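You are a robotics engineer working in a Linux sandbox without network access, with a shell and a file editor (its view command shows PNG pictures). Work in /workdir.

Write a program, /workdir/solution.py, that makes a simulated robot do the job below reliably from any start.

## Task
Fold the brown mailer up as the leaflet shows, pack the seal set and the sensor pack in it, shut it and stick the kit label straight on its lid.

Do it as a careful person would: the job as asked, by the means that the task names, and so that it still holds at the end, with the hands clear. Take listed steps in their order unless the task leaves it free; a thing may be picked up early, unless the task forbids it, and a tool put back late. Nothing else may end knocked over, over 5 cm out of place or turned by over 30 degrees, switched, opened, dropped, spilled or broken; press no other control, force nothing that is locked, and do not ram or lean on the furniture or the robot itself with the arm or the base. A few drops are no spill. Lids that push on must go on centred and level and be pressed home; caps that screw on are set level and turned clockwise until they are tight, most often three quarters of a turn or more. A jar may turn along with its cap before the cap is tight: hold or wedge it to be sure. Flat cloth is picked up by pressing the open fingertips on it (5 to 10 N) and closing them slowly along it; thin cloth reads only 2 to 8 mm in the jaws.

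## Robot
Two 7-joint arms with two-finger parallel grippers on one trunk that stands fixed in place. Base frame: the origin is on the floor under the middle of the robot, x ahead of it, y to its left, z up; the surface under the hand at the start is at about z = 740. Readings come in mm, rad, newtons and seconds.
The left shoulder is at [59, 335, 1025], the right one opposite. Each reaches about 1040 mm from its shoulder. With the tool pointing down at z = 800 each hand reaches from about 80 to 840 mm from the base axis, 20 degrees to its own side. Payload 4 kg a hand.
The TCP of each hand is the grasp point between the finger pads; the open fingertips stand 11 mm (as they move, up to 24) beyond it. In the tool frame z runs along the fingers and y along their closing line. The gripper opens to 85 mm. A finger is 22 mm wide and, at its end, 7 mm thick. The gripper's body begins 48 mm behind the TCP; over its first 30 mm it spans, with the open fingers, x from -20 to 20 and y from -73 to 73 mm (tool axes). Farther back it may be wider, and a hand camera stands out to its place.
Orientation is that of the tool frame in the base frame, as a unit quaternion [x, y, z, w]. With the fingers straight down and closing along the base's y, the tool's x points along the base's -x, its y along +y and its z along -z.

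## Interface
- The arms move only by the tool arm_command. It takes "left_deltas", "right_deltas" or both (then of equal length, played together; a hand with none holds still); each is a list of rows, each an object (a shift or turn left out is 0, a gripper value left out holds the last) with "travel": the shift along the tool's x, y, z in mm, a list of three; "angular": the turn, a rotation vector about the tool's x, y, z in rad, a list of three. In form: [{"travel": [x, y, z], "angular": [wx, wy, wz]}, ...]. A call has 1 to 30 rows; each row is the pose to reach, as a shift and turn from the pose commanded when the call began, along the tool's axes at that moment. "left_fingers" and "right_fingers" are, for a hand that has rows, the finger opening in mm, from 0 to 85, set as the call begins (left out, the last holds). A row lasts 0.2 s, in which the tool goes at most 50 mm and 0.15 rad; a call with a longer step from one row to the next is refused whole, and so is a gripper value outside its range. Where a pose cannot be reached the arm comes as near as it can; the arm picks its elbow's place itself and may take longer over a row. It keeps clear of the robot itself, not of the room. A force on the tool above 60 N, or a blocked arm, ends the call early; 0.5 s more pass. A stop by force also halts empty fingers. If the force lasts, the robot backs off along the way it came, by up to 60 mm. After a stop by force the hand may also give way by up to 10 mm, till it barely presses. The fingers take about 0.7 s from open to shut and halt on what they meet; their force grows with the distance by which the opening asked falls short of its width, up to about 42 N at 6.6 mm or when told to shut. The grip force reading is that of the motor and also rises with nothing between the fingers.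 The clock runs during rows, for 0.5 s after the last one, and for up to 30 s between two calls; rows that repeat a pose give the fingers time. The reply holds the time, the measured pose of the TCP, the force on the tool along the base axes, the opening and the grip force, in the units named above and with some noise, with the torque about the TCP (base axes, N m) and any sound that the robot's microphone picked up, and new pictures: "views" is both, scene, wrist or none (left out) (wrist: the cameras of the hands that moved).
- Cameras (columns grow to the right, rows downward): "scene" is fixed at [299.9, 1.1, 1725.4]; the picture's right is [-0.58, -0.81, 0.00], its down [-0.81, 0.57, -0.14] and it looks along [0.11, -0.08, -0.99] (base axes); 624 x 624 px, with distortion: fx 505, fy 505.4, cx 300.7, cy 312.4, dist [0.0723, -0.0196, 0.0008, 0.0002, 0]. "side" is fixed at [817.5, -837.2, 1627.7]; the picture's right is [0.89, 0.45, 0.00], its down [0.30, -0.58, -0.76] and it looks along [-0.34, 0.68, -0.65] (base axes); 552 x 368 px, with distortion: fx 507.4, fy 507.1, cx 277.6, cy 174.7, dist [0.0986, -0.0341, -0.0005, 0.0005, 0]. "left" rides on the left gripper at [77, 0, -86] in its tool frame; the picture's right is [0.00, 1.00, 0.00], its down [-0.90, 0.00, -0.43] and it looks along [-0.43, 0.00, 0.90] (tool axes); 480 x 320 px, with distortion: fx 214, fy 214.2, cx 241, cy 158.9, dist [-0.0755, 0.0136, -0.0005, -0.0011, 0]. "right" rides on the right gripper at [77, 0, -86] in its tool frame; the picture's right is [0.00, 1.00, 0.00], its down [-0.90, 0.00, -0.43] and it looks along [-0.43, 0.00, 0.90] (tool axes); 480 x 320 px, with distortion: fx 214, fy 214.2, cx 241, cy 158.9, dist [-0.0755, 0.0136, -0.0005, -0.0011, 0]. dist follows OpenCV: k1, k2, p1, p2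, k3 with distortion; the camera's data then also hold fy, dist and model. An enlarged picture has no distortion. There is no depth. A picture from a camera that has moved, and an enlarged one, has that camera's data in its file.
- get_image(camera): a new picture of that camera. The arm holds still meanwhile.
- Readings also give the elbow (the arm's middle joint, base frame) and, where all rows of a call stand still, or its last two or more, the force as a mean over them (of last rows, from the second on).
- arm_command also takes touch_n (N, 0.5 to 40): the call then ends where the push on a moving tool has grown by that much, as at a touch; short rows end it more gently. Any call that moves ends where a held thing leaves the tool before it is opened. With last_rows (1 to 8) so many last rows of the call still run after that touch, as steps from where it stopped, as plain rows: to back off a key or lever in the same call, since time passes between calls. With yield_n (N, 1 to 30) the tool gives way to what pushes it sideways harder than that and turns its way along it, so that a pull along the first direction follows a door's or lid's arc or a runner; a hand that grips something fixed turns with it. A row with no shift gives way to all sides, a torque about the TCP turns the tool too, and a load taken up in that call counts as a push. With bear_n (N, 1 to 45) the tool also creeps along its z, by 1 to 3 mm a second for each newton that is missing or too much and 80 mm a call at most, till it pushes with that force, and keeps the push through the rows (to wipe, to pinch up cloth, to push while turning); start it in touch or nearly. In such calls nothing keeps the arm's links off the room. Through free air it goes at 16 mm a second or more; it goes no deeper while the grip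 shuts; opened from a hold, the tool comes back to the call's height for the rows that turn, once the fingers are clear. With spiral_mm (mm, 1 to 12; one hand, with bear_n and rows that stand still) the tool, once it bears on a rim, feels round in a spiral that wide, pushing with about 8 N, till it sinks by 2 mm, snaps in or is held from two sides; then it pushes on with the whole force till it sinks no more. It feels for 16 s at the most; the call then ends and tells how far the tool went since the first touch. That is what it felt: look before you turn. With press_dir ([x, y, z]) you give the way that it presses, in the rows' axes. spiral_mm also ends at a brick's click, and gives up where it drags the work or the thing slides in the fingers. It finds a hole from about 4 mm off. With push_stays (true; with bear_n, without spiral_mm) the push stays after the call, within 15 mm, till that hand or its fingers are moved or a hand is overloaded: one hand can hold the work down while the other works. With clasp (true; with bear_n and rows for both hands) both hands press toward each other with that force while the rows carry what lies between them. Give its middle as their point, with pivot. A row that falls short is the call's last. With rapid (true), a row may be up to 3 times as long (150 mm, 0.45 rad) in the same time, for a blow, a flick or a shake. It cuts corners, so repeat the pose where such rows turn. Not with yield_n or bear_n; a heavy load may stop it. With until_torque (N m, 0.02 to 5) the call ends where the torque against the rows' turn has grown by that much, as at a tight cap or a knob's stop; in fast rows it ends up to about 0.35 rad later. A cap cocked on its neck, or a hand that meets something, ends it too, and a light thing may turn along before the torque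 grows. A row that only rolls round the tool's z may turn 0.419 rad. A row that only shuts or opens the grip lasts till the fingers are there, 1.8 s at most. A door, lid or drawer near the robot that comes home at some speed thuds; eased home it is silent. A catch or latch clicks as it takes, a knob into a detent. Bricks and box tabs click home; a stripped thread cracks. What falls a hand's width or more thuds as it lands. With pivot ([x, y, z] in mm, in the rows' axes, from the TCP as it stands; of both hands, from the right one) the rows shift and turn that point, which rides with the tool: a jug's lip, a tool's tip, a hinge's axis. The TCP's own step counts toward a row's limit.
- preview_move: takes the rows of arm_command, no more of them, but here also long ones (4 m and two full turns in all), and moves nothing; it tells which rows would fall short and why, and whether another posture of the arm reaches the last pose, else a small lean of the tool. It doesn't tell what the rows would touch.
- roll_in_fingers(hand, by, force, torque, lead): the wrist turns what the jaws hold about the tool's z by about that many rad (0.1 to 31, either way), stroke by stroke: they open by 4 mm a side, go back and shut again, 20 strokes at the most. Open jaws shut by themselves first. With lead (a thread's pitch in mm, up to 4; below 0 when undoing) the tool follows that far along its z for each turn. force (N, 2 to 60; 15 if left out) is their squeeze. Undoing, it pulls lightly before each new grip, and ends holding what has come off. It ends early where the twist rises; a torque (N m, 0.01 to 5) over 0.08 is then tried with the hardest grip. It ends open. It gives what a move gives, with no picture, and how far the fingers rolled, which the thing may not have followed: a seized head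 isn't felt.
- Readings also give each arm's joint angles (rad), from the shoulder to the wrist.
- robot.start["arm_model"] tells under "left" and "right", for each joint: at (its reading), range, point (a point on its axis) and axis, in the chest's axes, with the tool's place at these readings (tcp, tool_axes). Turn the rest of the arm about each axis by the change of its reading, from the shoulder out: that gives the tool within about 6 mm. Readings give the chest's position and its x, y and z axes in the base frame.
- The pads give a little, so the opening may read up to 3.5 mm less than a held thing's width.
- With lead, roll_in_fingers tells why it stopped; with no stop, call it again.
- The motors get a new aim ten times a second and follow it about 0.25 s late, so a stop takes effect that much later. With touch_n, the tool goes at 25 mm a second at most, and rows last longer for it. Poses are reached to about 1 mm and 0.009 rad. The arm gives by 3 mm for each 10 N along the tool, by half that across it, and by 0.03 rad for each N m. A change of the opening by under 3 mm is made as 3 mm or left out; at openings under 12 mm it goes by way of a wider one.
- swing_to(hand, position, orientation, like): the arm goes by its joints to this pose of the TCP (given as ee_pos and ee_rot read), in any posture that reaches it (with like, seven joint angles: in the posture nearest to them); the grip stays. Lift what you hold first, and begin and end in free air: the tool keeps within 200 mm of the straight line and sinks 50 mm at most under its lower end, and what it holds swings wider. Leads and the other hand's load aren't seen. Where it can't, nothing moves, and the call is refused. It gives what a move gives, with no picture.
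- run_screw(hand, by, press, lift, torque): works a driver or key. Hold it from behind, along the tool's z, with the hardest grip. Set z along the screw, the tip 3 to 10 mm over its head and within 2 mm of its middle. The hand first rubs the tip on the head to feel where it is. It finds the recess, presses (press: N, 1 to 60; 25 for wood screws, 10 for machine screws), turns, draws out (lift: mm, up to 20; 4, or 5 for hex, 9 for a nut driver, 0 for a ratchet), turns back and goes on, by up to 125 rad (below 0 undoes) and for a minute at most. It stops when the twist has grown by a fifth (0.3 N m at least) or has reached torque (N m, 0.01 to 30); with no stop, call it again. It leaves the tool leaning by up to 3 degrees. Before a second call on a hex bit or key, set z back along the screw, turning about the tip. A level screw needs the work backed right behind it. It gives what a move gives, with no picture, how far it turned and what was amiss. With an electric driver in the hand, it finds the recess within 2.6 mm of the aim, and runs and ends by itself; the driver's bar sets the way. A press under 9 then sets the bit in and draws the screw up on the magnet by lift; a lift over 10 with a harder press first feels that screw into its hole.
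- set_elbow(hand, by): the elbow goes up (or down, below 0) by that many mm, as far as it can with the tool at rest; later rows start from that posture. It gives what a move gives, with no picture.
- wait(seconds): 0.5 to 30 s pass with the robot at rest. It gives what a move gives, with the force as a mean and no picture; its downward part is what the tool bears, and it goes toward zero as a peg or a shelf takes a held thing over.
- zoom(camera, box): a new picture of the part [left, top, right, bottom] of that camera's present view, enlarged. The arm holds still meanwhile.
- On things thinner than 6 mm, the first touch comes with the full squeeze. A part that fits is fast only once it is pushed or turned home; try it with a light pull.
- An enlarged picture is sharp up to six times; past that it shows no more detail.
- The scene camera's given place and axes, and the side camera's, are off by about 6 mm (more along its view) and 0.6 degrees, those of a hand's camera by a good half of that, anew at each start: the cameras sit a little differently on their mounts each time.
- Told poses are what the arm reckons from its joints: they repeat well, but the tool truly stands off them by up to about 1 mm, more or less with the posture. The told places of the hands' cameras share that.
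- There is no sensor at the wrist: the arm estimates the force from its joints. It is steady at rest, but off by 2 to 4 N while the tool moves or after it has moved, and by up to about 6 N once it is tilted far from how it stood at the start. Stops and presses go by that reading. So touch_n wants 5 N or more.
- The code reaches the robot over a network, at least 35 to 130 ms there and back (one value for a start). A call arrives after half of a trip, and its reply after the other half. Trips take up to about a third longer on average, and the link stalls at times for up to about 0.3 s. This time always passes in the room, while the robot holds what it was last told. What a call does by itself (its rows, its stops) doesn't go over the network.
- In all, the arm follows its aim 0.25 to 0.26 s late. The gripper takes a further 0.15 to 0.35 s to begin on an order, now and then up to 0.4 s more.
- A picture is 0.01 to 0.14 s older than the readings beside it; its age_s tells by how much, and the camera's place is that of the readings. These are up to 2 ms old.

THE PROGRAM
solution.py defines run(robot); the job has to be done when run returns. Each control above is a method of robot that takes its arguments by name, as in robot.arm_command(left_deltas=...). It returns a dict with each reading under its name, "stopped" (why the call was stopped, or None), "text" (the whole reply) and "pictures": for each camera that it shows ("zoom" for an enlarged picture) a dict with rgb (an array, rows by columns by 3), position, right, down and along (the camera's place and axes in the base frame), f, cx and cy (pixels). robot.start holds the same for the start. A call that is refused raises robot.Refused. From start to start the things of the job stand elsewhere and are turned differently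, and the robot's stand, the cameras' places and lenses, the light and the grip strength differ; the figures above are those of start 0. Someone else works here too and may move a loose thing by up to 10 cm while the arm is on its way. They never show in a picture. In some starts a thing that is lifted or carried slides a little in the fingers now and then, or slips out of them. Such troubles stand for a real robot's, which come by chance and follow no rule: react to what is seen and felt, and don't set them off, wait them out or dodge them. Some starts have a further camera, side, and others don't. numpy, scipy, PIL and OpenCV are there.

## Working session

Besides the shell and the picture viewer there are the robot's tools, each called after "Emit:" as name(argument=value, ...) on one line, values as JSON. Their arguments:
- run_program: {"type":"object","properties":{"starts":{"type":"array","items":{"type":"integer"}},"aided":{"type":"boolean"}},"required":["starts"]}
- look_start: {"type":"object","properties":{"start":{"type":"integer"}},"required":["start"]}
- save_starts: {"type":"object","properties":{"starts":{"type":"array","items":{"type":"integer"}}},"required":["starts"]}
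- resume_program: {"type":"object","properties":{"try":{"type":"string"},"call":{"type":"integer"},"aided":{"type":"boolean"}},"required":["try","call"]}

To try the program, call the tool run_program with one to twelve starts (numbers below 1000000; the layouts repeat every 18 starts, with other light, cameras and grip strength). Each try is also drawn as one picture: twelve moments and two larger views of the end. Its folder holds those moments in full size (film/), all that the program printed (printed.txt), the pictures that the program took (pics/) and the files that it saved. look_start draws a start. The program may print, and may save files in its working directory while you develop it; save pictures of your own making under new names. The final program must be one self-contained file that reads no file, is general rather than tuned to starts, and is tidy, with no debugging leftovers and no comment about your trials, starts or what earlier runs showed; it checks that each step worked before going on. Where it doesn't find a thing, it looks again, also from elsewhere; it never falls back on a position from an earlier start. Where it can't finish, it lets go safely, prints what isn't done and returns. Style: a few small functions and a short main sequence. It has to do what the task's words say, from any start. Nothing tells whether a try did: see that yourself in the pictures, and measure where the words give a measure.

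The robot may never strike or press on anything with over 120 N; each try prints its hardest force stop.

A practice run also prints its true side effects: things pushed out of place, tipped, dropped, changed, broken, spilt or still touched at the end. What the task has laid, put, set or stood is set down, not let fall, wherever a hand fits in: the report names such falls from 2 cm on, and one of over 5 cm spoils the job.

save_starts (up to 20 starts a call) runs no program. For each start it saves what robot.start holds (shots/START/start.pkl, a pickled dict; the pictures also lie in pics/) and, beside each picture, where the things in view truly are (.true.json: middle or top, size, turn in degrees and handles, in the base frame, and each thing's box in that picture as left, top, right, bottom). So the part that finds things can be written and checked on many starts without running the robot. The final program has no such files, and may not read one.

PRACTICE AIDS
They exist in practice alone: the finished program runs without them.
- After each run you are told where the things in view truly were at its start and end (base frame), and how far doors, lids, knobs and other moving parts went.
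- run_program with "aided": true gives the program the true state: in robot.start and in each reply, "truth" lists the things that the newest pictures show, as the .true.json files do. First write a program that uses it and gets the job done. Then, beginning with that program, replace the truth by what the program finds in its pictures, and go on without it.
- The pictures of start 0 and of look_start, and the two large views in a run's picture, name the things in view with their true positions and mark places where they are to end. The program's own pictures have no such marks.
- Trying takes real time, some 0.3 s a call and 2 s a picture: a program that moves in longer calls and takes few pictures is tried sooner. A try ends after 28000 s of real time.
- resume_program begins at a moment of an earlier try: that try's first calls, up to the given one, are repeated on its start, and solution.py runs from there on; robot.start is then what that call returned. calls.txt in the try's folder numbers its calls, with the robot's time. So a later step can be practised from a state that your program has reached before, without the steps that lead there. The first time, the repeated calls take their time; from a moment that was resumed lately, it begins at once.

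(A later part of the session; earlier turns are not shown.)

View /workdir/tmp/a.png

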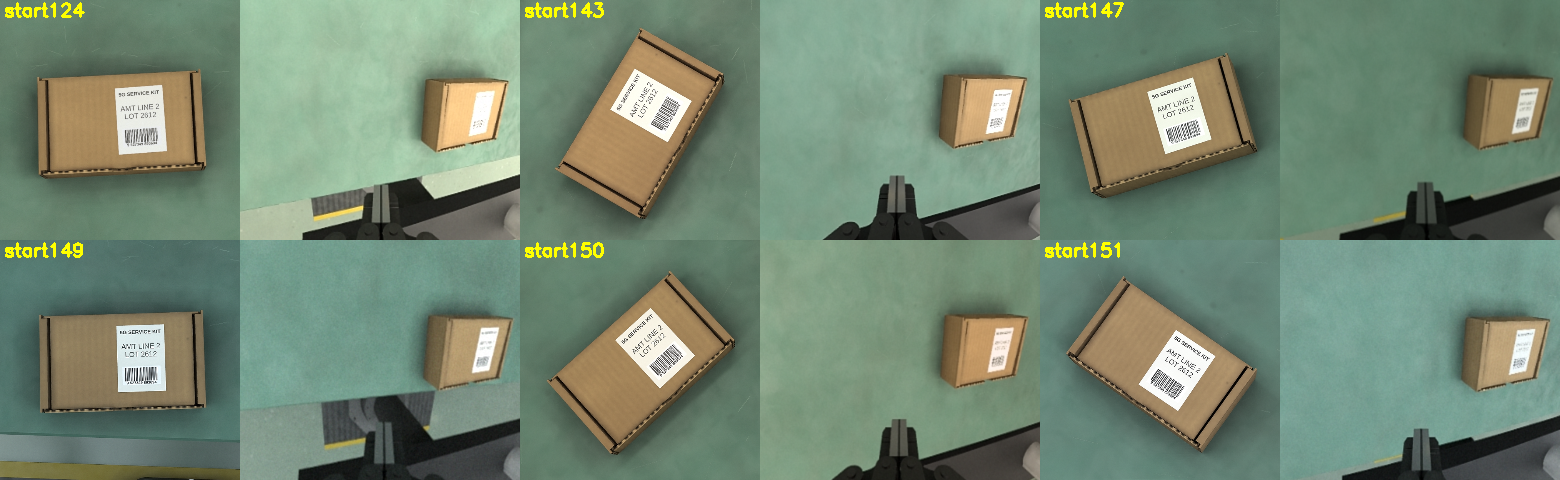

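View /workdir/runs/094_start147/film.png

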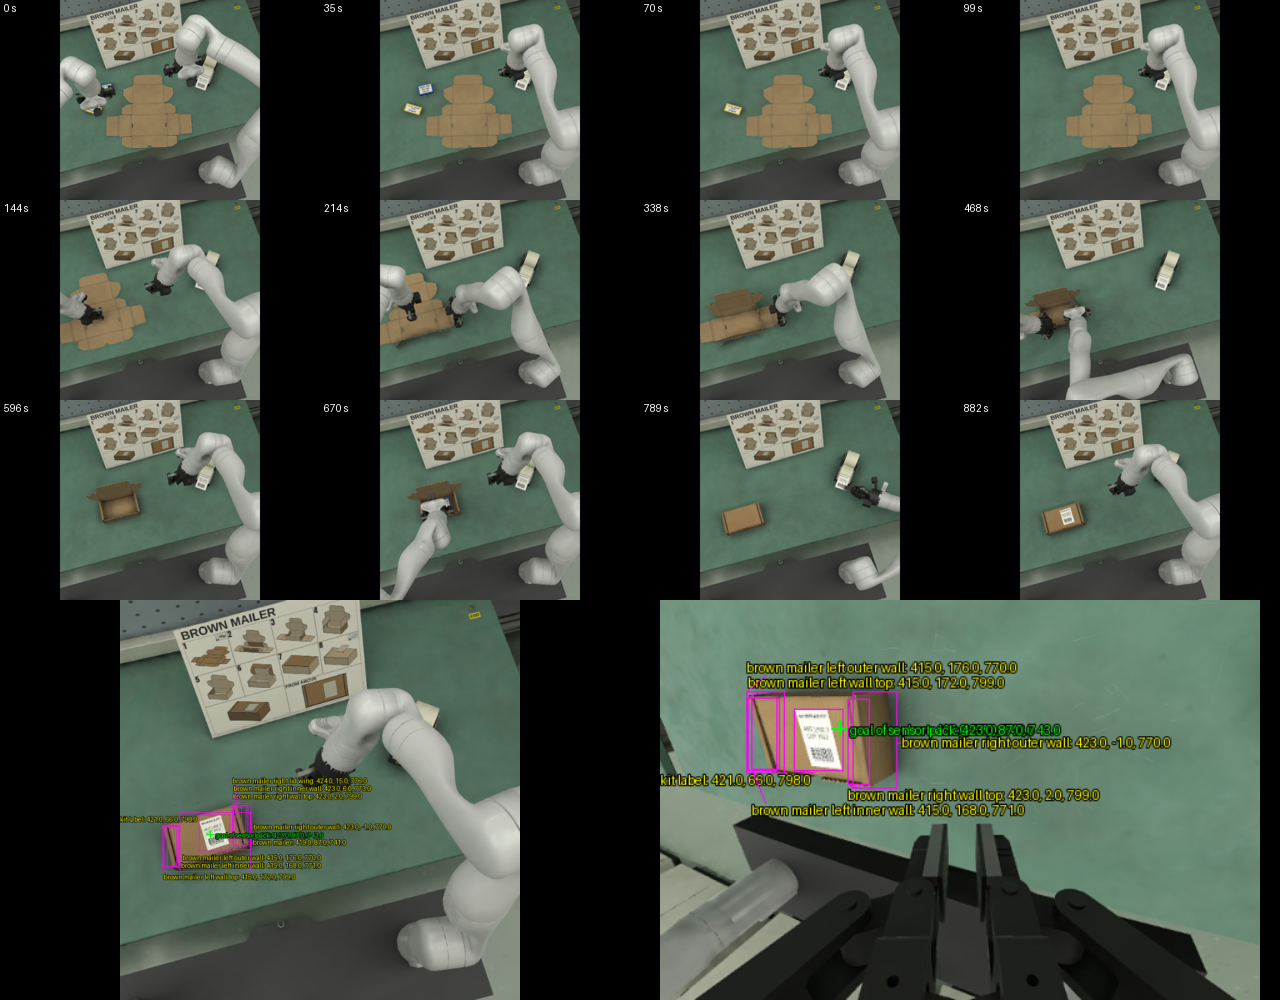

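Emit:
run_program(starts=[134,135,136,137,138,139,140,141,142,144,145,146])

```text
start 134: the program ran to its end; ended at 857 s after 464 calls; force stops 0; side effects: none; picture: runs/095_start134/film.png
truly, at the start (base frame, mm): brown mailer middle [366.0, 74.0, 741.0], turned -89.0 degrees; seal set middle [653.0, 215.0, 748.0], turned 74.0 degrees; brown mailer inside top [370.0, 74.0, 743.0], turned -89.0 degrees; sensor pack middle [493.0, 295.0, 748.0], turned -128.0 degrees; kit label middle [525.0, -258.0, 815.0], turned -95.0 degrees; brown mailer right lid wing middle [526.0, -22.0, 741.0], turned to 0.0 degrees (shut 90.0, open 0.0); label dispenser middle [610.0, -265.0, 797.0], turned -95.0 degrees; brown mailer right back ear middle [446.0, -32.0, 741.0], turned to 0.0 degrees (shut 90.0, open 0.0); brown mailer right inner wall middle [368.0, -106.0, 741.0], turned to -0.0 degrees (shut 90.0, open 0.0); brown mailer right wall top middle [368.0, -75.0, 741.0], turned to -0.0 degrees (shut 90.0, open 0.0); brown mailer right outer wall middle [367.0, -43.0, 741.0], turned to -0.0 degrees (shut 90.0, open 0.0); brown mailer lid middle [524.0, 76.0, 741.0], turned to -0.0 degrees (shut 90.0, open 0.0); brown mailer tuck flap middle [599.0, 77.0, 741.0], turned to -0.0 degrees (shut 90.0, open 0.0); brown mailer back wall middle [446.0, 75.0, 741.0], turned to -0.0 degrees (shut 90.0, open 0.0); brown mailer right front ear middle [289.0, -35.0, 741.0], turned to -0.0 degrees (shut 90.0, open 0.0); brown mailer left inner wall middle [363.0, 254.0, 741.0], turned to -0.0 degrees (shut 90.0, open 0.0)
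truly, at the end (base frame, mm): brown mailer middle [416.0, 91.0, 741.0], turned -87.0 degrees; seal set middle [421.0, 63.0, 751.0], turned 3.0 degrees; brown mailer inside top [420.0, 91.0, 743.0], turned -87.0 degrees; sensor pack middle [417.0, 131.0, 751.0], turned -177.0 degrees; kit label middle [421.0, 72.0, 798.0], turned -87.0 degrees; brown mailer right wall top middle [420.0, 6.0, 799.0], turned to 80.2 degrees (shut 90.0, open 0.0); brown mailer left wall top middle [413.0, 176.0, 799.0], turned to 85.2 degrees (shut 90.0, open 0.0); brown mailer right outer wall middle [421.0, 2.0, 770.0], turned to 89.6 degrees (shut 90.0, open 0.0); brown mailer left outer wall middle [412.0, 179.0, 770.0], turned to 89.5 degrees (shut 90.0, open 0.0); brown mailer right inner wall middle [420.0, 9.0, 772.0], turned to 99.0 degrees (shut 90.0, open 0.0); brown mailer left inner wall middle [413.0, 172.0, 771.0], turned to 94.1 degrees (shut 90.0, open 0.0); brown mailer right front ear middle [391.0, 4.0, 769.0], turned to 89.4 degrees (shut 90.0, open 0.0); brown mailer right back ear middle [449.0, 7.0, 768.0], turned to 89.5 degrees (shut 90.0, open 0.0); brown mailer left front ear middle [383.0, 174.0, 769.0], turned to 89.4 degrees (shut 90.0, open 0.0); brown mailer left back ear middle [441.0, 177.0, 768.0], turned to 89.5 degrees (shut 90.0, open 0.0); brown mailer right lid wing middle [421.0, 18.0, 776.0], turned to 102.7 degrees (shut 90.0, open 0.0)
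truly, parts that move: brown mailer right lid wing turns from 90 (shut) to 0 (open) degrees: 0 at the start, 0 to 172 on the way, 102.7 at the end; brown mailer right back ear turns from 90 (shut) to 0 (open) degrees: 0 at the start, -42.4 to 172 on the way, 89.5 at the end; brown mailer right inner wall turns from 90 (shut) to 0 (open) degrees: -0 at the start, -0 to 131.3 on the way, 99 at the end; brown mailer right wall top turns from 90 (shut) to 0 (open) degrees: -0 at the start, -1.4 to 83.5 on the way, 80.2 at the end; brown mailer right outer wall turns from 90 (shut) to 0 (open) degrees: -0 at the start, -1.4 to 90.5 on the way, 89.6 at the end; brown mailer lid turns from 90 (shut) to 0 (open) degrees: -0 at the start, -3.4 to 91.5 on the way, 91.5 at the end; brown mailer tuck flap turns from 90 (shut) to 0 (open) degrees: -0 at the start, -0 to 116 on the way, 88 at the end; brown mailer back wall turns from 90 (shut) to 0 (open) degrees: -0 at the start, -1.5 to 154.6 on the way, 91.1 at the end
 #464 see_on_lid:1247 kit  (421,73,-87) err

start 135: the program ran to its end; ended at 875 s after 465 calls; force stops 0; side effects: none; picture: runs/095_start135/film.png
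truly, at the start (base frame, mm): brown mailer middle [436.0, -105.0, 741.0], turned -83.0 degrees; seal set middle [527.0, 306.0, 748.0], turned -28.0 degrees; brown mailer inside top [440.0, -105.0, 743.0], turned -83.0 degrees; sensor pack middle [298.0, 138.0, 748.0], turned 33.0 degrees; kit label middle [617.0, -364.0, 815.0], turned -115.0 degrees; brown mailer right wall top middle [454.0, -253.0, 741.0], turned to -0.0 degrees (shut 90.0, open 0.0); brown mailer right outer wall middle [450.0, -222.0, 741.0], turned to -0.0 degrees (shut 90.0, open 0.0); brown mailer right inner wall middle [457.0, -284.0, 741.0], turned to -0.0 degrees (shut 90.0, open 0.0); brown mailer right back ear middle [527.0, -203.0, 741.0], turned to 0.0 degrees (shut 90.0, open 0.0); brown mailer right front ear middle [371.0, -221.0, 741.0], turned to -0.0 degrees (shut 90.0, open 0.0); brown mailer right lid wing middle [605.0, -183.0, 741.0], turned to 0.0 degrees (shut 90.0, open 0.0); brown mailer back wall middle [516.0, -96.0, 741.0], turned to -0.0 degrees (shut 90.0, open 0.0); brown mailer front wall middle [357.0, -115.0, 741.0], turned to 0.0 degrees (shut 90.0, open 0.0); brown mailer lid middle [593.0, -87.0, 741.0], turned to -0.0 degrees (shut 90.0, open 0.0); brown mailer left inner wall middle [414.0, 73.0, 741.0], turned to -0.0 degrees (shut 90.0, open 0.0); label dispenser middle [694.0, -400.0, 797.0], turned -115.0 degrees
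truly, at the end (base frame, mm): brown mailer middle [415.0, 93.0, 741.0], turned -89.0 degrees; seal set middle [419.0, 63.0, 751.0], turned 1.0 degrees; brown mailer inside top [419.0, 93.0, 743.0], turned -89.0 degrees; sensor pack middle [420.0, 131.0, 751.0], turned -1.0 degrees; kit label middle [414.0, 72.0, 798.0], turned -87.0 degrees; brown mailer left wall top middle [414.0, 178.0, 798.0], turned to 93.1 degrees (shut 90.0, open 0.0); brown mailer right wall top middle [417.0, 8.0, 799.0], turned to 90.2 degrees (shut 90.0, open 0.0); brown mailer left outer wall middle [413.0, 182.0, 770.0], turned to 89.5 degrees (shut 90.0, open 0.0); brown mailer right outer wall middle [417.0, 5.0, 770.0], turned to 89.5 degrees (shut 90.0, open 0.0); brown mailer left inner wall middle [414.0, 175.0, 770.0], turned to 86.2 degrees (shut 90.0, open 0.0); brown mailer left front ear middle [384.0, 178.0, 769.0], turned to 89.4 degrees (shut 90.0, open 0.0); brown mailer left back ear middle [442.0, 179.0, 768.0], turned to 89.5 degrees (shut 90.0, open 0.0); brown mailer right inner wall middle [417.0, 12.0, 771.0], turned to 89.0 degrees (shut 90.0, open 0.0); brown mailer right front ear middle [388.0, 7.0, 769.0], turned to 89.4 degrees (shut 90.0, open 0.0); brown mailer right back ear middle [445.0, 9.0, 768.0], turned to 89.4 degrees (shut 90.0, open 0.0); brown mailer left lid wing middle [415.0, 165.0, 776.0], turned to 103.2 degrees (shut 90.0, open 0.0)
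truly, parts that move: brown mailer right wall top turns from 90 (shut) to 0 (open) degrees: -0 at the start, -2.1 to 94.6 on the way, 90.2 at the end; brown mailer right outer wall turns from 90 (shut) to 0 (open) degrees: -0 at the start, -1.3 to 90.5 on the way, 89.5 at the end; brown mailer right inner wall turns from 90 (shut) to 0 (open) degrees: -0 at the start, -0 to 132.6 on the way, 89 at the end; brown mailer right back ear turns from 90 (shut) to 0 (open) degrees: 0 at the start, -42.5 to 169.4 on the way, 89.4 at the end; brown mailer right front ear turns from 90 (shut) to 0 (open) degrees: -0 at the start, -64.4 to 166.4 on the way, 89.4 at the end; brown mailer right lid wing turns from 90 (shut) to 0 (open) degrees: 0 at the start, 0 to 172 on the way, 102.9 at the end; brown mailer back wall turns from 90 (shut) to 0 (open) degrees: -0 at the start, -1.3 to 154.7 on the way, 91.1 at the end; brown mailer front wall turns from 90 (shut) to 0 (open) degrees: 0 at the start, 0 to 158.1 on the way, 89.3 at the end
 #465 see_on_lid:1247 kit  (415,70,-87) err

start 136: the program ran to its end; ended at 876 s after 466 calls; force stops 0; side effects: none; picture: runs/095_start136/film.png
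truly, at the start (base frame, mm): brown mailer middle [414.0, -71.0, 741.0], turned -108.0 degrees; seal set middle [517.0, 258.0, 748.0], turned -35.0 degrees; brown mailer inside top [418.0, -72.0, 743.0], turned -108.0 degrees; sensor pack middle [589.0, 106.0, 748.0], turned -73.0 degrees; kit label middle [459.0, -290.0, 815.0], turned -112.0 degrees; label dispenser middle [538.0, -322.0, 797.0], turned -112.0 degrees; brown mailer right lid wing middle [534.0, -214.0, 741.0], turned to 0.0 degrees (shut 90.0, open 0.0); brown mailer right back ear middle [455.0, -197.0, 741.0], turned to 0.0 degrees (shut 90.0, open 0.0); brown mailer tuck flap middle [636.0, -144.0, 741.0], turned to -0.0 degrees (shut 90.0, open 0.0); brown mailer lid middle [565.0, -121.0, 741.0], turned to -0.0 degrees (shut 90.0, open 0.0); brown mailer left inner wall middle [471.0, 100.0, 741.0], turned to -0.0 degrees (shut 90.0, open 0.0); brown mailer right inner wall middle [358.0, -241.0, 741.0], turned to -0.0 degrees (shut 90.0, open 0.0); brown mailer left wall top middle [461.0, 70.0, 741.0], turned to -0.0 degrees (shut 90.0, open 0.0); brown mailer right wall top middle [367.0, -212.0, 741.0], turned to -0.0 degrees (shut 90.0, open 0.0); brown mailer right outer wall middle [377.0, -182.0, 741.0], turned to -0.0 degrees (shut 90.0, open 0.0); brown mailer left outer wall middle [451.0, 40.0, 741.0], turned to -0.0 degrees (shut 90.0, open 0.0)
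truly, at the end (base frame, mm): brown mailer middle [425.0, 90.0, 741.0], turned -87.0 degrees; seal set middle [427.0, 62.0, 751.0], turned 4.0 degrees; brown mailer inside top [429.0, 91.0, 743.0], turned -87.0 degrees; sensor pack middle [422.0, 131.0, 751.0], turned -178.0 degrees; kit label middle [429.0, 70.0, 798.0], turned -86.0 degrees; brown mailer right wall top middle [430.0, 5.0, 798.0], turned to 91.6 degrees (shut 90.0, open 0.0); brown mailer left wall top middle [420.0, 175.0, 799.0], turned to 84.6 degrees (shut 90.0, open 0.0); label dispenser middle [538.0, -322.0, 797.0], turned -112.0 degrees; brown mailer right outer wall middle [431.0, 2.0, 770.0], turned to 89.5 degrees (shut 90.0, open 0.0); brown mailer left outer wall middle [420.0, 179.0, 770.0], turned to 89.5 degrees (shut 90.0, open 0.0); brown mailer right inner wall middle [430.0, 9.0, 771.0], turned to 87.6 degrees (shut 90.0, open 0.0); brown mailer left inner wall middle [420.0, 172.0, 771.0], turned to 94.7 degrees (shut 90.0, open 0.0); brown mailer right front ear middle [401.0, 4.0, 769.0], turned to 89.4 degrees (shut 90.0, open 0.0); brown mailer right back ear middle [459.0, 7.0, 768.0], turned to 89.4 degrees (shut 90.0, open 0.0); brown mailer left front ear middle [391.0, 174.0, 769.0], turned to 89.4 degrees (shut 90.0, open 0.0); brown mailer left back ear middle [449.0, 177.0, 768.0], turned to 89.5 degrees (shut 90.0, open 0.0)
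truly, parts that move: brown mailer right lid wing turns from 90 (shut) to 0 (open) degrees: 0 at the start, 0 to 172 on the way, 102.7 at the end; brown mailer right back ear turns from 90 (shut) to 0 (open) degrees: 0 at the start, -44.3 to 172 on the way, 89.4 at the end; brown mailer tuck flap turns from 90 (shut) to 0 (open) degrees: -0 at the start, -0 to 116 on the way, 88 at the end; brown mailer lid turns from 90 (shut) to 0 (open) degrees: -0 at the start, -4.9 to 91.5 on the way, 91.5 at the end; brown mailer left inner wall turns from 90 (shut) to 0 (open) degrees: -0 at the start, -0 to 137.6 on the way, 94.7 at the end; brown mailer right inner wall turns from 90 (shut) to 0 (open) degrees: -0 at the start, -0 to 128.2 on the way, 87.6 at the end; brown mailer left wall top turns from 90 (shut) to 0 (open) degrees: -0 at the start, -0.4 to 87.5 on the way, 84.6 at the end; brown mailer right wall top turns from 90 (shut) to 0 (open) degrees: -0 at the start, -2 to 94.7 on the way, 91.6 at the end
 #466 see_on_lid:1247 kit  (429,69,-86) err

start 137: the program ran to its end; ended at 832 s after 467 calls; force stops 0; side effects: none; picture: runs/095_start137/film.png
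truly, at the start (base frame, mm): brown mailer middle [386.0, 19.0, 741.0], turned -60.0 degrees; seal set middle [483.0, 280.0, 748.0], turned -77.0 degrees; brown mailer inside top [390.0, 21.0, 743.0], turned -60.0 degrees; sensor pack middle [389.0, 262.0, 748.0], turned -52.0 degrees; kit label middle [615.0, -271.0, 815.0], turned -104.0 degrees; brown mailer left lid wing middle [474.0, 184.0, 741.0], turned to 0.0 degrees (shut 90.0, open 0.0); brown mailer right inner wall middle [477.0, -136.0, 741.0], turned to -0.0 degrees (shut 90.0, open 0.0); brown mailer right wall top middle [462.0, -109.0, 741.0], turned to -0.0 degrees (shut 90.0, open 0.0); brown mailer right front ear middle [373.0, -113.0, 741.0], turned to -0.0 degrees (shut 90.0, open 0.0); brown mailer left back ear middle [400.0, 152.0, 741.0], turned to 0.0 degrees (shut 90.0, open 0.0); brown mailer right outer wall middle [446.0, -82.0, 741.0], turned to -0.0 degrees (shut 90.0, open 0.0); brown mailer left inner wall middle [296.0, 175.0, 741.0], turned to -0.0 degrees (shut 90.0, open 0.0); brown mailer right back ear middle [508.0, -34.0, 741.0], turned to 0.0 degrees (shut 90.0, open 0.0); brown mailer tuck flap middle [588.0, 137.0, 741.0], turned to -0.0 degrees (shut 90.0, open 0.0); brown mailer left wall top middle [311.0, 148.0, 741.0], turned to -0.0 degrees (shut 90.0, open 0.0); brown mailer lid middle [523.0, 99.0, 741.0], turned to -0.0 degrees (shut 90.0, open 0.0)
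truly, at the end (base frame, mm): brown mailer middle [412.0, 91.0, 741.0], turned -90.0 degrees; seal set middle [419.0, 61.0, 751.0], turned 180.0 degrees; brown mailer inside top [416.0, 91.0, 743.0], turned -90.0 degrees; sensor pack middle [416.0, 130.0, 751.0], turned -1.0 degrees; kit label middle [413.0, 69.0, 798.0], turned -89.0 degrees; brown mailer left wall top middle [411.0, 177.0, 799.0], turned to 81.3 degrees (shut 90.0, open 0.0); brown mailer right wall top middle [412.0, 6.0, 799.0], turned to 81.8 degrees (shut 90.0, open 0.0); brown mailer left outer wall middle [411.0, 180.0, 770.0], turned to 89.6 degrees (shut 90.0, open 0.0); brown mailer right outer wall middle [412.0, 3.0, 770.0], turned to 89.6 degrees (shut 90.0, open 0.0); brown mailer left inner wall middle [411.0, 173.0, 772.0], turned to 97.9 degrees (shut 90.0, open 0.0); brown mailer left front ear middle [382.0, 176.0, 769.0], turned to 89.4 degrees (shut 90.0, open 0.0); brown mailer left back ear middle [440.0, 177.0, 768.0], turned to 89.5 degrees (shut 90.0, open 0.0); brown mailer right inner wall middle [412.0, 10.0, 772.0], turned to 97.4 degrees (shut 90.0, open 0.0); brown mailer right front ear middle [383.0, 6.0, 769.0], turned to 89.4 degrees (shut 90.0, open 0.0); brown mailer left lid wing middle [412.0, 164.0, 776.0], turned to 103.1 degrees (shut 90.0, open 0.0); brown mailer right back ear middle [440.0, 6.0, 768.0], turned to 89.5 degrees (shut 90.0, open 0.0)
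truly, parts that move: brown mailer left lid wing turns from 90 (shut) to 0 (open) degrees: 0 at the start, 0 to 172 on the way, 103.1 at the end; brown mailer right inner wall turns from 90 (shut) to 0 (open) degrees: -0 at the start, -0 to 130 on the way, 97.4 at the end; brown mailer right wall top turns from 90 (shut) to 0 (open) degrees: -0 at the start, -2.7 to 85.2 on the way, 81.8 at the end; brown mailer right front ear turns from 90 (shut) to 0 (open) degrees: -0 at the start, -57.4 to 171.6 on the way, 89.4 at the end; brown mailer left back ear turns from 90 (shut) to 0 (open) degrees: 0 at the start, -41.9 to 171.3 on the way, 89.5 at the end; brown mailer right outer wall turns from 90 (shut) to 0 (open) degrees: -0 at the start, -1.4 to 90.5 on the way, 89.6 at the end; brown mailer left inner wall turns from 90 (shut) to 0 (open) degrees: -0 at the start, -0 to 108.8 on the way, 97.9 at the end; brown mailer right back ear turns from 90 (shut) to 0 (open) degrees: 0 at the start, -41.9 to 168.5 on the way, 89.5 at the end
 #467 see_on_lid:1247 kit  (413,69,-89) err

start 138: the program ran to its end; ended at 845 s after 455 calls; force stops 0; side effects: none; picture: runs/095_start138/film.png
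truly, at the start (base frame, mm): brown mailer middle [366.0, -30.0, 741.0], turned -100.0 degrees; seal set middle [544.0, 318.0, 748.0], turned 38.0 degrees; brown mailer inside top [370.0, -30.0, 743.0], turned -100.0 degrees; sensor pack middle [576.0, 161.0, 748.0], turned 102.0 degrees; kit label middle [505.0, -324.0, 815.0], turned -120.0 degrees; brown mailer left inner wall middle [397.0, 148.0, 741.0], turned to -0.0 degrees (shut 90.0, open 0.0); brown mailer left wall top middle [391.0, 117.0, 741.0], turned to -0.0 degrees (shut 90.0, open 0.0); brown mailer right back ear middle [425.0, -149.0, 741.0], turned to 0.0 degrees (shut 90.0, open 0.0); brown mailer left back ear middle [462.0, 63.0, 741.0], turned to 0.0 degrees (shut 90.0, open 0.0); brown mailer right wall top middle [341.0, -176.0, 741.0], turned to -0.0 degrees (shut 90.0, open 0.0); brown mailer right inner wall middle [335.0, -207.0, 741.0], turned to -0.0 degrees (shut 90.0, open 0.0); brown mailer left outer wall middle [386.0, 86.0, 741.0], turned to -0.0 degrees (shut 90.0, open 0.0); brown mailer right outer wall middle [346.0, -145.0, 741.0], turned to -0.0 degrees (shut 90.0, open 0.0); brown mailer right lid wing middle [506.0, -153.0, 741.0], turned to 0.0 degrees (shut 90.0, open 0.0); brown mailer left lid wing middle [539.0, 40.0, 741.0], turned to 0.0 degrees (shut 90.0, open 0.0); brown mailer back wall middle [445.0, -43.0, 741.0], turned to -0.0 degrees (shut 90.0, open 0.0)
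truly, at the end (base frame, mm): brown mailer middle [417.0, 90.0, 741.0], turned -87.0 degrees; seal set middle [422.0, 60.0, 751.0], turned 3.0 degrees; brown mailer inside top [421.0, 91.0, 743.0], turned -87.0 degrees; sensor pack middle [419.0, 131.0, 751.0], turned 2.0 degrees; kit label middle [420.0, 71.0, 798.0], turned -87.0 degrees; brown mailer right wall top middle [421.0, 5.0, 799.0], turned to 76.2 degrees (shut 90.0, open 0.0); brown mailer left wall top middle [413.0, 176.0, 799.0], turned to 83.3 degrees (shut 90.0, open 0.0); brown mailer right outer wall middle [421.0, 2.0, 770.0], turned to 89.7 degrees (shut 90.0, open 0.0); brown mailer left outer wall middle [413.0, 179.0, 770.0], turned to 89.5 degrees (shut 90.0, open 0.0); brown mailer right inner wall middle [421.0, 9.0, 772.0], turned to 102.9 degrees (shut 90.0, open 0.0); brown mailer right front ear middle [392.0, 4.0, 769.0], turned to 89.5 degrees (shut 90.0, open 0.0); brown mailer left inner wall middle [413.0, 172.0, 772.0], turned to 95.9 degrees (shut 90.0, open 0.0); brown mailer right back ear middle [450.0, 7.0, 768.0], turned to 89.5 degrees (shut 90.0, open 0.0); brown mailer left front ear middle [384.0, 174.0, 769.0], turned to 89.4 degrees (shut 90.0, open 0.0); brown mailer left back ear middle [442.0, 177.0, 768.0], turned to 89.5 degrees (shut 90.0, open 0.0); brown mailer right lid wing middle [422.0, 18.0, 776.0], turned to 102.9 degrees (shut 90.0, open 0.0)
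truly, parts that move: brown mailer left inner wall turns from 90 (shut) to 0 (open) degrees: -0 at the start, -0 to 110.5 on the way, 95.9 at the end; brown mailer left wall top turns from 90 (shut) to 0 (open) degrees: -0 at the start, -0.5 to 85.5 on the way, 83.3 at the end; brown mailer right back ear turns from 90 (shut) to 0 (open) degrees: 0 at the start, -43.4 to 166.8 on the way, 89.5 at the end; brown mailer left back ear turns from 90 (shut) to 0 (open) degrees: 0 at the start, -43.4 to 169 on the way, 89.5 at the end; brown mailer right wall top turns from 90 (shut) to 0 (open) degrees: -0 at the start, -1 to 80.9 on the way, 76.2 at the end; brown mailer right inner wall turns from 90 (shut) to 0 (open) degrees: -0 at the start, -0 to 131.5 on the way, 102.9 at the end; brown mailer left outer wall turns from 90 (shut) to 0 (open) degrees: -0 at the start, -3.8 to 90.4 on the way, 89.5 at the end; brown mailer right outer wall turns from 90 (shut) to 0 (open) degrees: -0 at the start, -1.3 to 90.5 on the way, 89.7 at the end
 #455 see_on_lid:1247 kit  (418,71,-87) err

start 139: the program ran to its end; ended at 849 s after 448 calls; force stops 0; side effects: none; picture: runs/095_start139/film.png
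truly, at the start (base frame, mm): brown mailer middle [456.0, 98.0, 741.0], turned -106.0 degrees; seal set middle [349.0, 332.0, 748.0], turned -130.0 degrees; brown mailer inside top [460.0, 97.0, 743.0], turned -106.0 degrees; sensor pack middle [536.0, 360.0, 748.0], turned 51.0 degrees; kit label middle [417.0, -305.0, 815.0], turned -76.0 degrees; label dispenser middle [499.0, -284.0, 797.0], turned -76.0 degrees; brown mailer right lid wing middle [582.0, -39.0, 741.0], turned to 0.0 degrees (shut 90.0, open 0.0); brown mailer right back ear middle [503.0, -27.0, 741.0], turned to 0.0 degrees (shut 90.0, open 0.0); brown mailer right inner wall middle [407.0, -75.0, 741.0], turned to -0.0 degrees (shut 90.0, open 0.0); brown mailer right wall top middle [416.0, -46.0, 741.0], turned to -0.0 degrees (shut 90.0, open 0.0); brown mailer right outer wall middle [424.0, -15.0, 741.0], turned to -0.0 degrees (shut 90.0, open 0.0); brown mailer lid middle [609.0, 55.0, 741.0], turned to -0.0 degrees (shut 90.0, open 0.0); brown mailer back wall middle [533.0, 76.0, 741.0], turned to -0.0 degrees (shut 90.0, open 0.0); brown mailer tuck flap middle [680.0, 34.0, 741.0], turned to -0.0 degrees (shut 90.0, open 0.0); brown mailer left inner wall middle [505.0, 271.0, 741.0], turned to -0.0 degrees (shut 90.0, open 0.0); brown mailer right front ear middle [351.0, 16.0, 741.0], turned to -0.0 degrees (shut 90.0, open 0.0)
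truly, at the end (base frame, mm): brown mailer middle [413.0, 88.0, 741.0], turned -89.0 degrees; seal set middle [412.0, 59.0, 751.0], turned -179.0 degrees; brown mailer inside top [417.0, 88.0, 743.0], turned -89.0 degrees; sensor pack middle [413.0, 132.0, 751.0], turned -1.0 degrees; kit label middle [413.0, 66.0, 798.0], turned -88.0 degrees; label dispenser middle [499.0, -284.0, 797.0], turned -76.0 degrees; brown mailer right wall top middle [415.0, 3.0, 799.0], turned to 80.0 degrees (shut 90.0, open 0.0); brown mailer left wall top middle [411.0, 173.0, 799.0], turned to 77.5 degrees (shut 90.0, open 0.0); brown mailer right outer wall middle [415.0, -1.0, 770.0], turned to 89.6 degrees (shut 90.0, open 0.0); brown mailer left outer wall middle [411.0, 176.0, 770.0], turned to 89.6 degrees (shut 90.0, open 0.0); brown mailer right inner wall middle [415.0, 6.0, 772.0], turned to 99.1 degrees (shut 90.0, open 0.0); brown mailer left inner wall middle [411.0, 169.0, 772.0], turned to 101.6 degrees (shut 90.0, open 0.0); brown mailer right front ear middle [386.0, 2.0, 769.0], turned to 89.4 degrees (shut 90.0, open 0.0); brown mailer left front ear middle [382.0, 172.0, 769.0], turned to 89.5 degrees (shut 90.0, open 0.0); brown mailer right back ear middle [444.0, 3.0, 768.0], turned to 89.5 degrees (shut 90.0, open 0.0); brown mailer left back ear middle [440.0, 174.0, 768.0], turned to 89.5 degrees (shut 90.0, open 0.0)
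truly, parts that move: brown mailer right lid wing turns from 90 (shut) to 0 (open) degrees: 0 at the start, 0 to 172 on the way, 103 at the end; brown mailer right back ear turns from 90 (shut) to 0 (open) degrees: 0 at the start, -43.8 to 170.7 on the way, 89.5 at the end; brown mailer right inner wall turns from 90 (shut) to 0 (open) degrees: -0 at the start, -0 to 133.5 on the way, 99.1 at the end; brown mailer right wall top turns from 90 (shut) to 0 (open) degrees: -0 at the start, -0.8 to 83.1 on the way, 80 at the end; brown mailer right outer wall turns from 90 (shut) to 0 (open) degrees: -0 at the start, -1.3 to 90.5 on the way, 89.6 at the end; brown mailer lid turns from 90 (shut) to 0 (open) degrees: -0 at the start, -4.2 to 91.5 on the way, 91.5 at the end; brown mailer back wall turns from 90 (shut) to 0 (open) degrees: -0 at the start, -1.5 to 155.1 on the way, 91.2 at the end; brown mailer tuck flap turns from 90 (shut) to 0 (open) degrees: -0 at the start, -0 to 116 on the way, 88 at the end
 #448 see_on_lid:1247 kit  (412,67,-88) err

start 140: the program ran to its end; ended at 849 s after 471 calls; force stops 0; side effects: none; picture: runs/095_start140/film.png
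truly, at the start (base frame, mm): brown mailer middle [376.0, 1.0, 741.0], turned -119.0 degrees; seal set middle [381.0, 303.0, 748.0], turned -138.0 degrees; brown mailer inside top [379.0, -1.0, 743.0], turned -119.0 degrees; sensor pack middle [610.0, 104.0, 748.0], turned -146.0 degrees; kit label middle [499.0, -379.0, 815.0], turned -72.0 degrees; brown mailer right lid wing middle [468.0, -161.0, 741.0], turned to 0.0 degrees (shut 90.0, open 0.0); label dispenser middle [580.0, -353.0, 797.0], turned -72.0 degrees; brown mailer tuck flap middle [580.0, -112.0, 741.0], turned to -0.0 degrees (shut 90.0, open 0.0); brown mailer lid middle [515.0, -76.0, 741.0], turned to -0.0 degrees (shut 90.0, open 0.0); brown mailer right back ear middle [393.0, -131.0, 741.0], turned to 0.0 degrees (shut 90.0, open 0.0); brown mailer left inner wall middle [463.0, 158.0, 741.0], turned to -0.0 degrees (shut 90.0, open 0.0); brown mailer left wall top middle [448.0, 131.0, 741.0], turned to -0.0 degrees (shut 90.0, open 0.0); brown mailer left outer wall middle [432.0, 103.0, 741.0], turned to -0.0 degrees (shut 90.0, open 0.0); brown mailer left front ear middle [359.0, 133.0, 741.0], turned to -0.0 degrees (shut 90.0, open 0.0); brown mailer back wall middle [446.0, -38.0, 741.0], turned to -0.0 degrees (shut 90.0, open 0.0); brown mailer left back ear middle [497.0, 57.0, 741.0], turned to 0.0 degrees (shut 90.0, open 0.0)
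truly, at the end (base frame, mm): brown mailer middle [421.0, 94.0, 741.0], turned -87.0 degrees; seal set middle [420.0, 64.0, 751.0], turned -177.0 degrees; brown mailer inside top [425.0, 94.0, 743.0], turned -87.0 degrees; sensor pack middle [420.0, 132.0, 751.0], turned -179.0 degrees; kit label middle [424.0, 74.0, 798.0], turned -86.0 degrees; brown mailer right wall top middle [425.0, 9.0, 799.0], turned to 78.8 degrees (shut 90.0, open 0.0); brown mailer left wall top middle [417.0, 179.0, 799.0], turned to 81.4 degrees (shut 90.0, open 0.0); brown mailer right outer wall middle [425.0, 5.0, 770.0], turned to 89.6 degrees (shut 90.0, open 0.0); brown mailer left outer wall middle [417.0, 182.0, 770.0], turned to 89.6 degrees (shut 90.0, open 0.0); brown mailer right inner wall middle [424.0, 12.0, 772.0], turned to 100.4 degrees (shut 90.0, open 0.0); brown mailer left inner wall middle [417.0, 175.0, 772.0], turned to 97.8 degrees (shut 90.0, open 0.0); brown mailer right front ear middle [395.0, 7.0, 769.0], turned to 89.5 degrees (shut 90.0, open 0.0); brown mailer left front ear middle [388.0, 178.0, 769.0], turned to 89.4 degrees (shut 90.0, open 0.0); brown mailer right back ear middle [453.0, 10.0, 768.0], turned to 89.5 degrees (shut 90.0, open 0.0); brown mailer left back ear middle [445.0, 180.0, 768.0], turned to 89.5 degrees (shut 90.0, open 0.0); brown mailer right lid wing middle [425.0, 21.0, 776.0], turned to 102.7 degrees (shut 90.0, open 0.0)
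truly, parts that move: brown mailer right lid wing turns from 90 (shut) to 0 (open) degrees: 0 at the start, 0 to 172 on the way, 102.7 at the end; brown mailer tuck flap turns from 90 (shut) to 0 (open) degrees: -0 at the start, -0 to 116 on the way, 88 at the end; brown mailer lid turns from 90 (shut) to 0 (open) degrees: -0 at the start, -2.7 to 91.5 on the way, 91.5 at the end; brown mailer right back ear turns from 90 (shut) to 0 (open) degrees: 0 at the start, -37.5 to 164.6 on the way, 89.5 at the end; brown mailer left inner wall turns from 90 (shut) to 0 (open) degrees: -0 at the start, -0 to 109 on the way, 97.8 at the end; brown mailer left wall top turns from 90 (shut) to 0 (open) degrees: -0 at the start, -0.4 to 98.8 on the way, 81.4 at the end; brown mailer left outer wall turns from 90 (shut) to 0 (open) degrees: -0 at the start, -3.6 to 90.4 on the way, 89.6 at the end; brown mailer left front ear turns from 90 (shut) to 0 (open) degrees: -0 at the start, -48.6 to 165.4 on the way, 89.4 at the end
 #471 see_on_lid:1247 kit  (424,72,-86) err

start 141: the program ran to its end; ended at 862 s after 453 calls; force stops 0; side effects: none; picture: runs/095_start141/film.png
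truly, at the start (base frame, mm): brown mailer middle [472.0, -23.0, 741.0], turned -107.0 degrees; seal set middle [433.0, 320.0, 748.0], turned -65.0 degrees; brown mailer inside top [476.0, -24.0, 743.0], turned -107.0 degrees; sensor pack middle [667.0, 178.0, 748.0], turned 58.0 degrees; kit label middle [580.0, -322.0, 815.0], turned -102.0 degrees; brown mailer right back ear middle [517.0, -148.0, 741.0], turned to 0.0 degrees (shut 90.0, open 0.0); brown mailer right inner wall middle [421.0, -195.0, 741.0], turned to -0.0 degrees (shut 90.0, open 0.0); brown mailer right wall top middle [430.0, -165.0, 741.0], turned to -0.0 degrees (shut 90.0, open 0.0); brown mailer right outer wall middle [439.0, -135.0, 741.0], turned to -0.0 degrees (shut 90.0, open 0.0); brown mailer right lid wing middle [597.0, -161.0, 741.0], turned to 0.0 degrees (shut 90.0, open 0.0); label dispenser middle [663.0, -340.0, 797.0], turned -102.0 degrees; brown mailer right front ear middle [367.0, -103.0, 741.0], turned to -0.0 degrees (shut 90.0, open 0.0); brown mailer back wall middle [549.0, -45.0, 741.0], turned to -0.0 degrees (shut 90.0, open 0.0); brown mailer lid middle [624.0, -68.0, 741.0], turned to -0.0 degrees (shut 90.0, open 0.0); brown mailer tuck flap middle [696.0, -89.0, 741.0], turned to -0.0 degrees (shut 90.0, open 0.0); brown mailer left inner wall middle [524.0, 150.0, 741.0], turned to -0.0 degrees (shut 90.0, open 0.0)
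truly, at the end (base frame, mm): brown mailer middle [420.0, 92.0, 741.0], turned -87.0 degrees; seal set middle [431.0, 63.0, 751.0], turned -176.0 degrees; brown mailer inside top [424.0, 92.0, 743.0], turned -87.0 degrees; sensor pack middle [425.0, 132.0, 751.0], turned 2.0 degrees; kit label middle [422.0, 72.0, 798.0], turned -87.0 degrees; brown mailer left wall top middle [416.0, 177.0, 799.0], turned to 82.0 degrees (shut 90.0, open 0.0); brown mailer right wall top middle [424.0, 7.0, 798.0], turned to 90.9 degrees (shut 90.0, open 0.0); brown mailer left outer wall middle [416.0, 181.0, 770.0], turned to 89.6 degrees (shut 90.0, open 0.0); brown mailer right outer wall middle [424.0, 4.0, 770.0], turned to 89.5 degrees (shut 90.0, open 0.0); brown mailer left inner wall middle [416.0, 174.0, 772.0], turned to 97.2 degrees (shut 90.0, open 0.0); brown mailer left front ear middle [387.0, 176.0, 769.0], turned to 89.4 degrees (shut 90.0, open 0.0); brown mailer right inner wall middle [424.0, 11.0, 771.0], turned to 88.4 degrees (shut 90.0, open 0.0); brown mailer right front ear middle [394.0, 6.0, 769.0], turned to 89.4 degrees (shut 90.0, open 0.0); brown mailer left back ear middle [444.0, 179.0, 768.0], turned to 89.5 degrees (shut 90.0, open 0.0); brown mailer right back ear middle [452.0, 8.0, 768.0], turned to 89.4 degrees (shut 90.0, open 0.0); brown mailer left lid wing middle [418.0, 164.0, 776.0], turned to 103.2 degrees (shut 90.0, open 0.0)
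truly, parts that move: brown mailer right back ear turns from 90 (shut) to 0 (open) degrees: 0 at the start, -40.6 to 167.3 on the way, 89.4 at the end; brown mailer right inner wall turns from 90 (shut) to 0 (open) degrees: -0 at the start, -0 to 130.6 on the way, 88.4 at the end; brown mailer right wall top turns from 90 (shut) to 0 (open) degrees: -0 at the start, -2.2 to 94.1 on the way, 90.9 at the end; brown mailer right outer wall turns from 90 (shut) to 0 (open) degrees: -0 at the start, -1.5 to 90.5 on the way, 89.5 at the end; brown mailer right lid wing turns from 90 (shut) to 0 (open) degrees: 0 at the start, 0 to 172 on the way, 102.8 at the end; brown mailer right front ear turns from 90 (shut) to 0 (open) degrees: -0 at the start, -54 to 170 on the way, 89.4 at the end; brown mailer back wall turns from 90 (shut) to 0 (open) degrees: -0 at the start, -1.7 to 154.1 on the way, 91.1 at the end; brown mailer lid turns from 90 (shut) to 0 (open) degrees: -0 at the start, -2.8 to 91.5 on the way, 91.5 at the end
 #453 see_on_lid:1247 kit  (422,70,-86) err

start 142: the program ran to its end; ended at 920 s after 492 calls; force stops 0; side effects: none; picture: runs/095_start142/film.png
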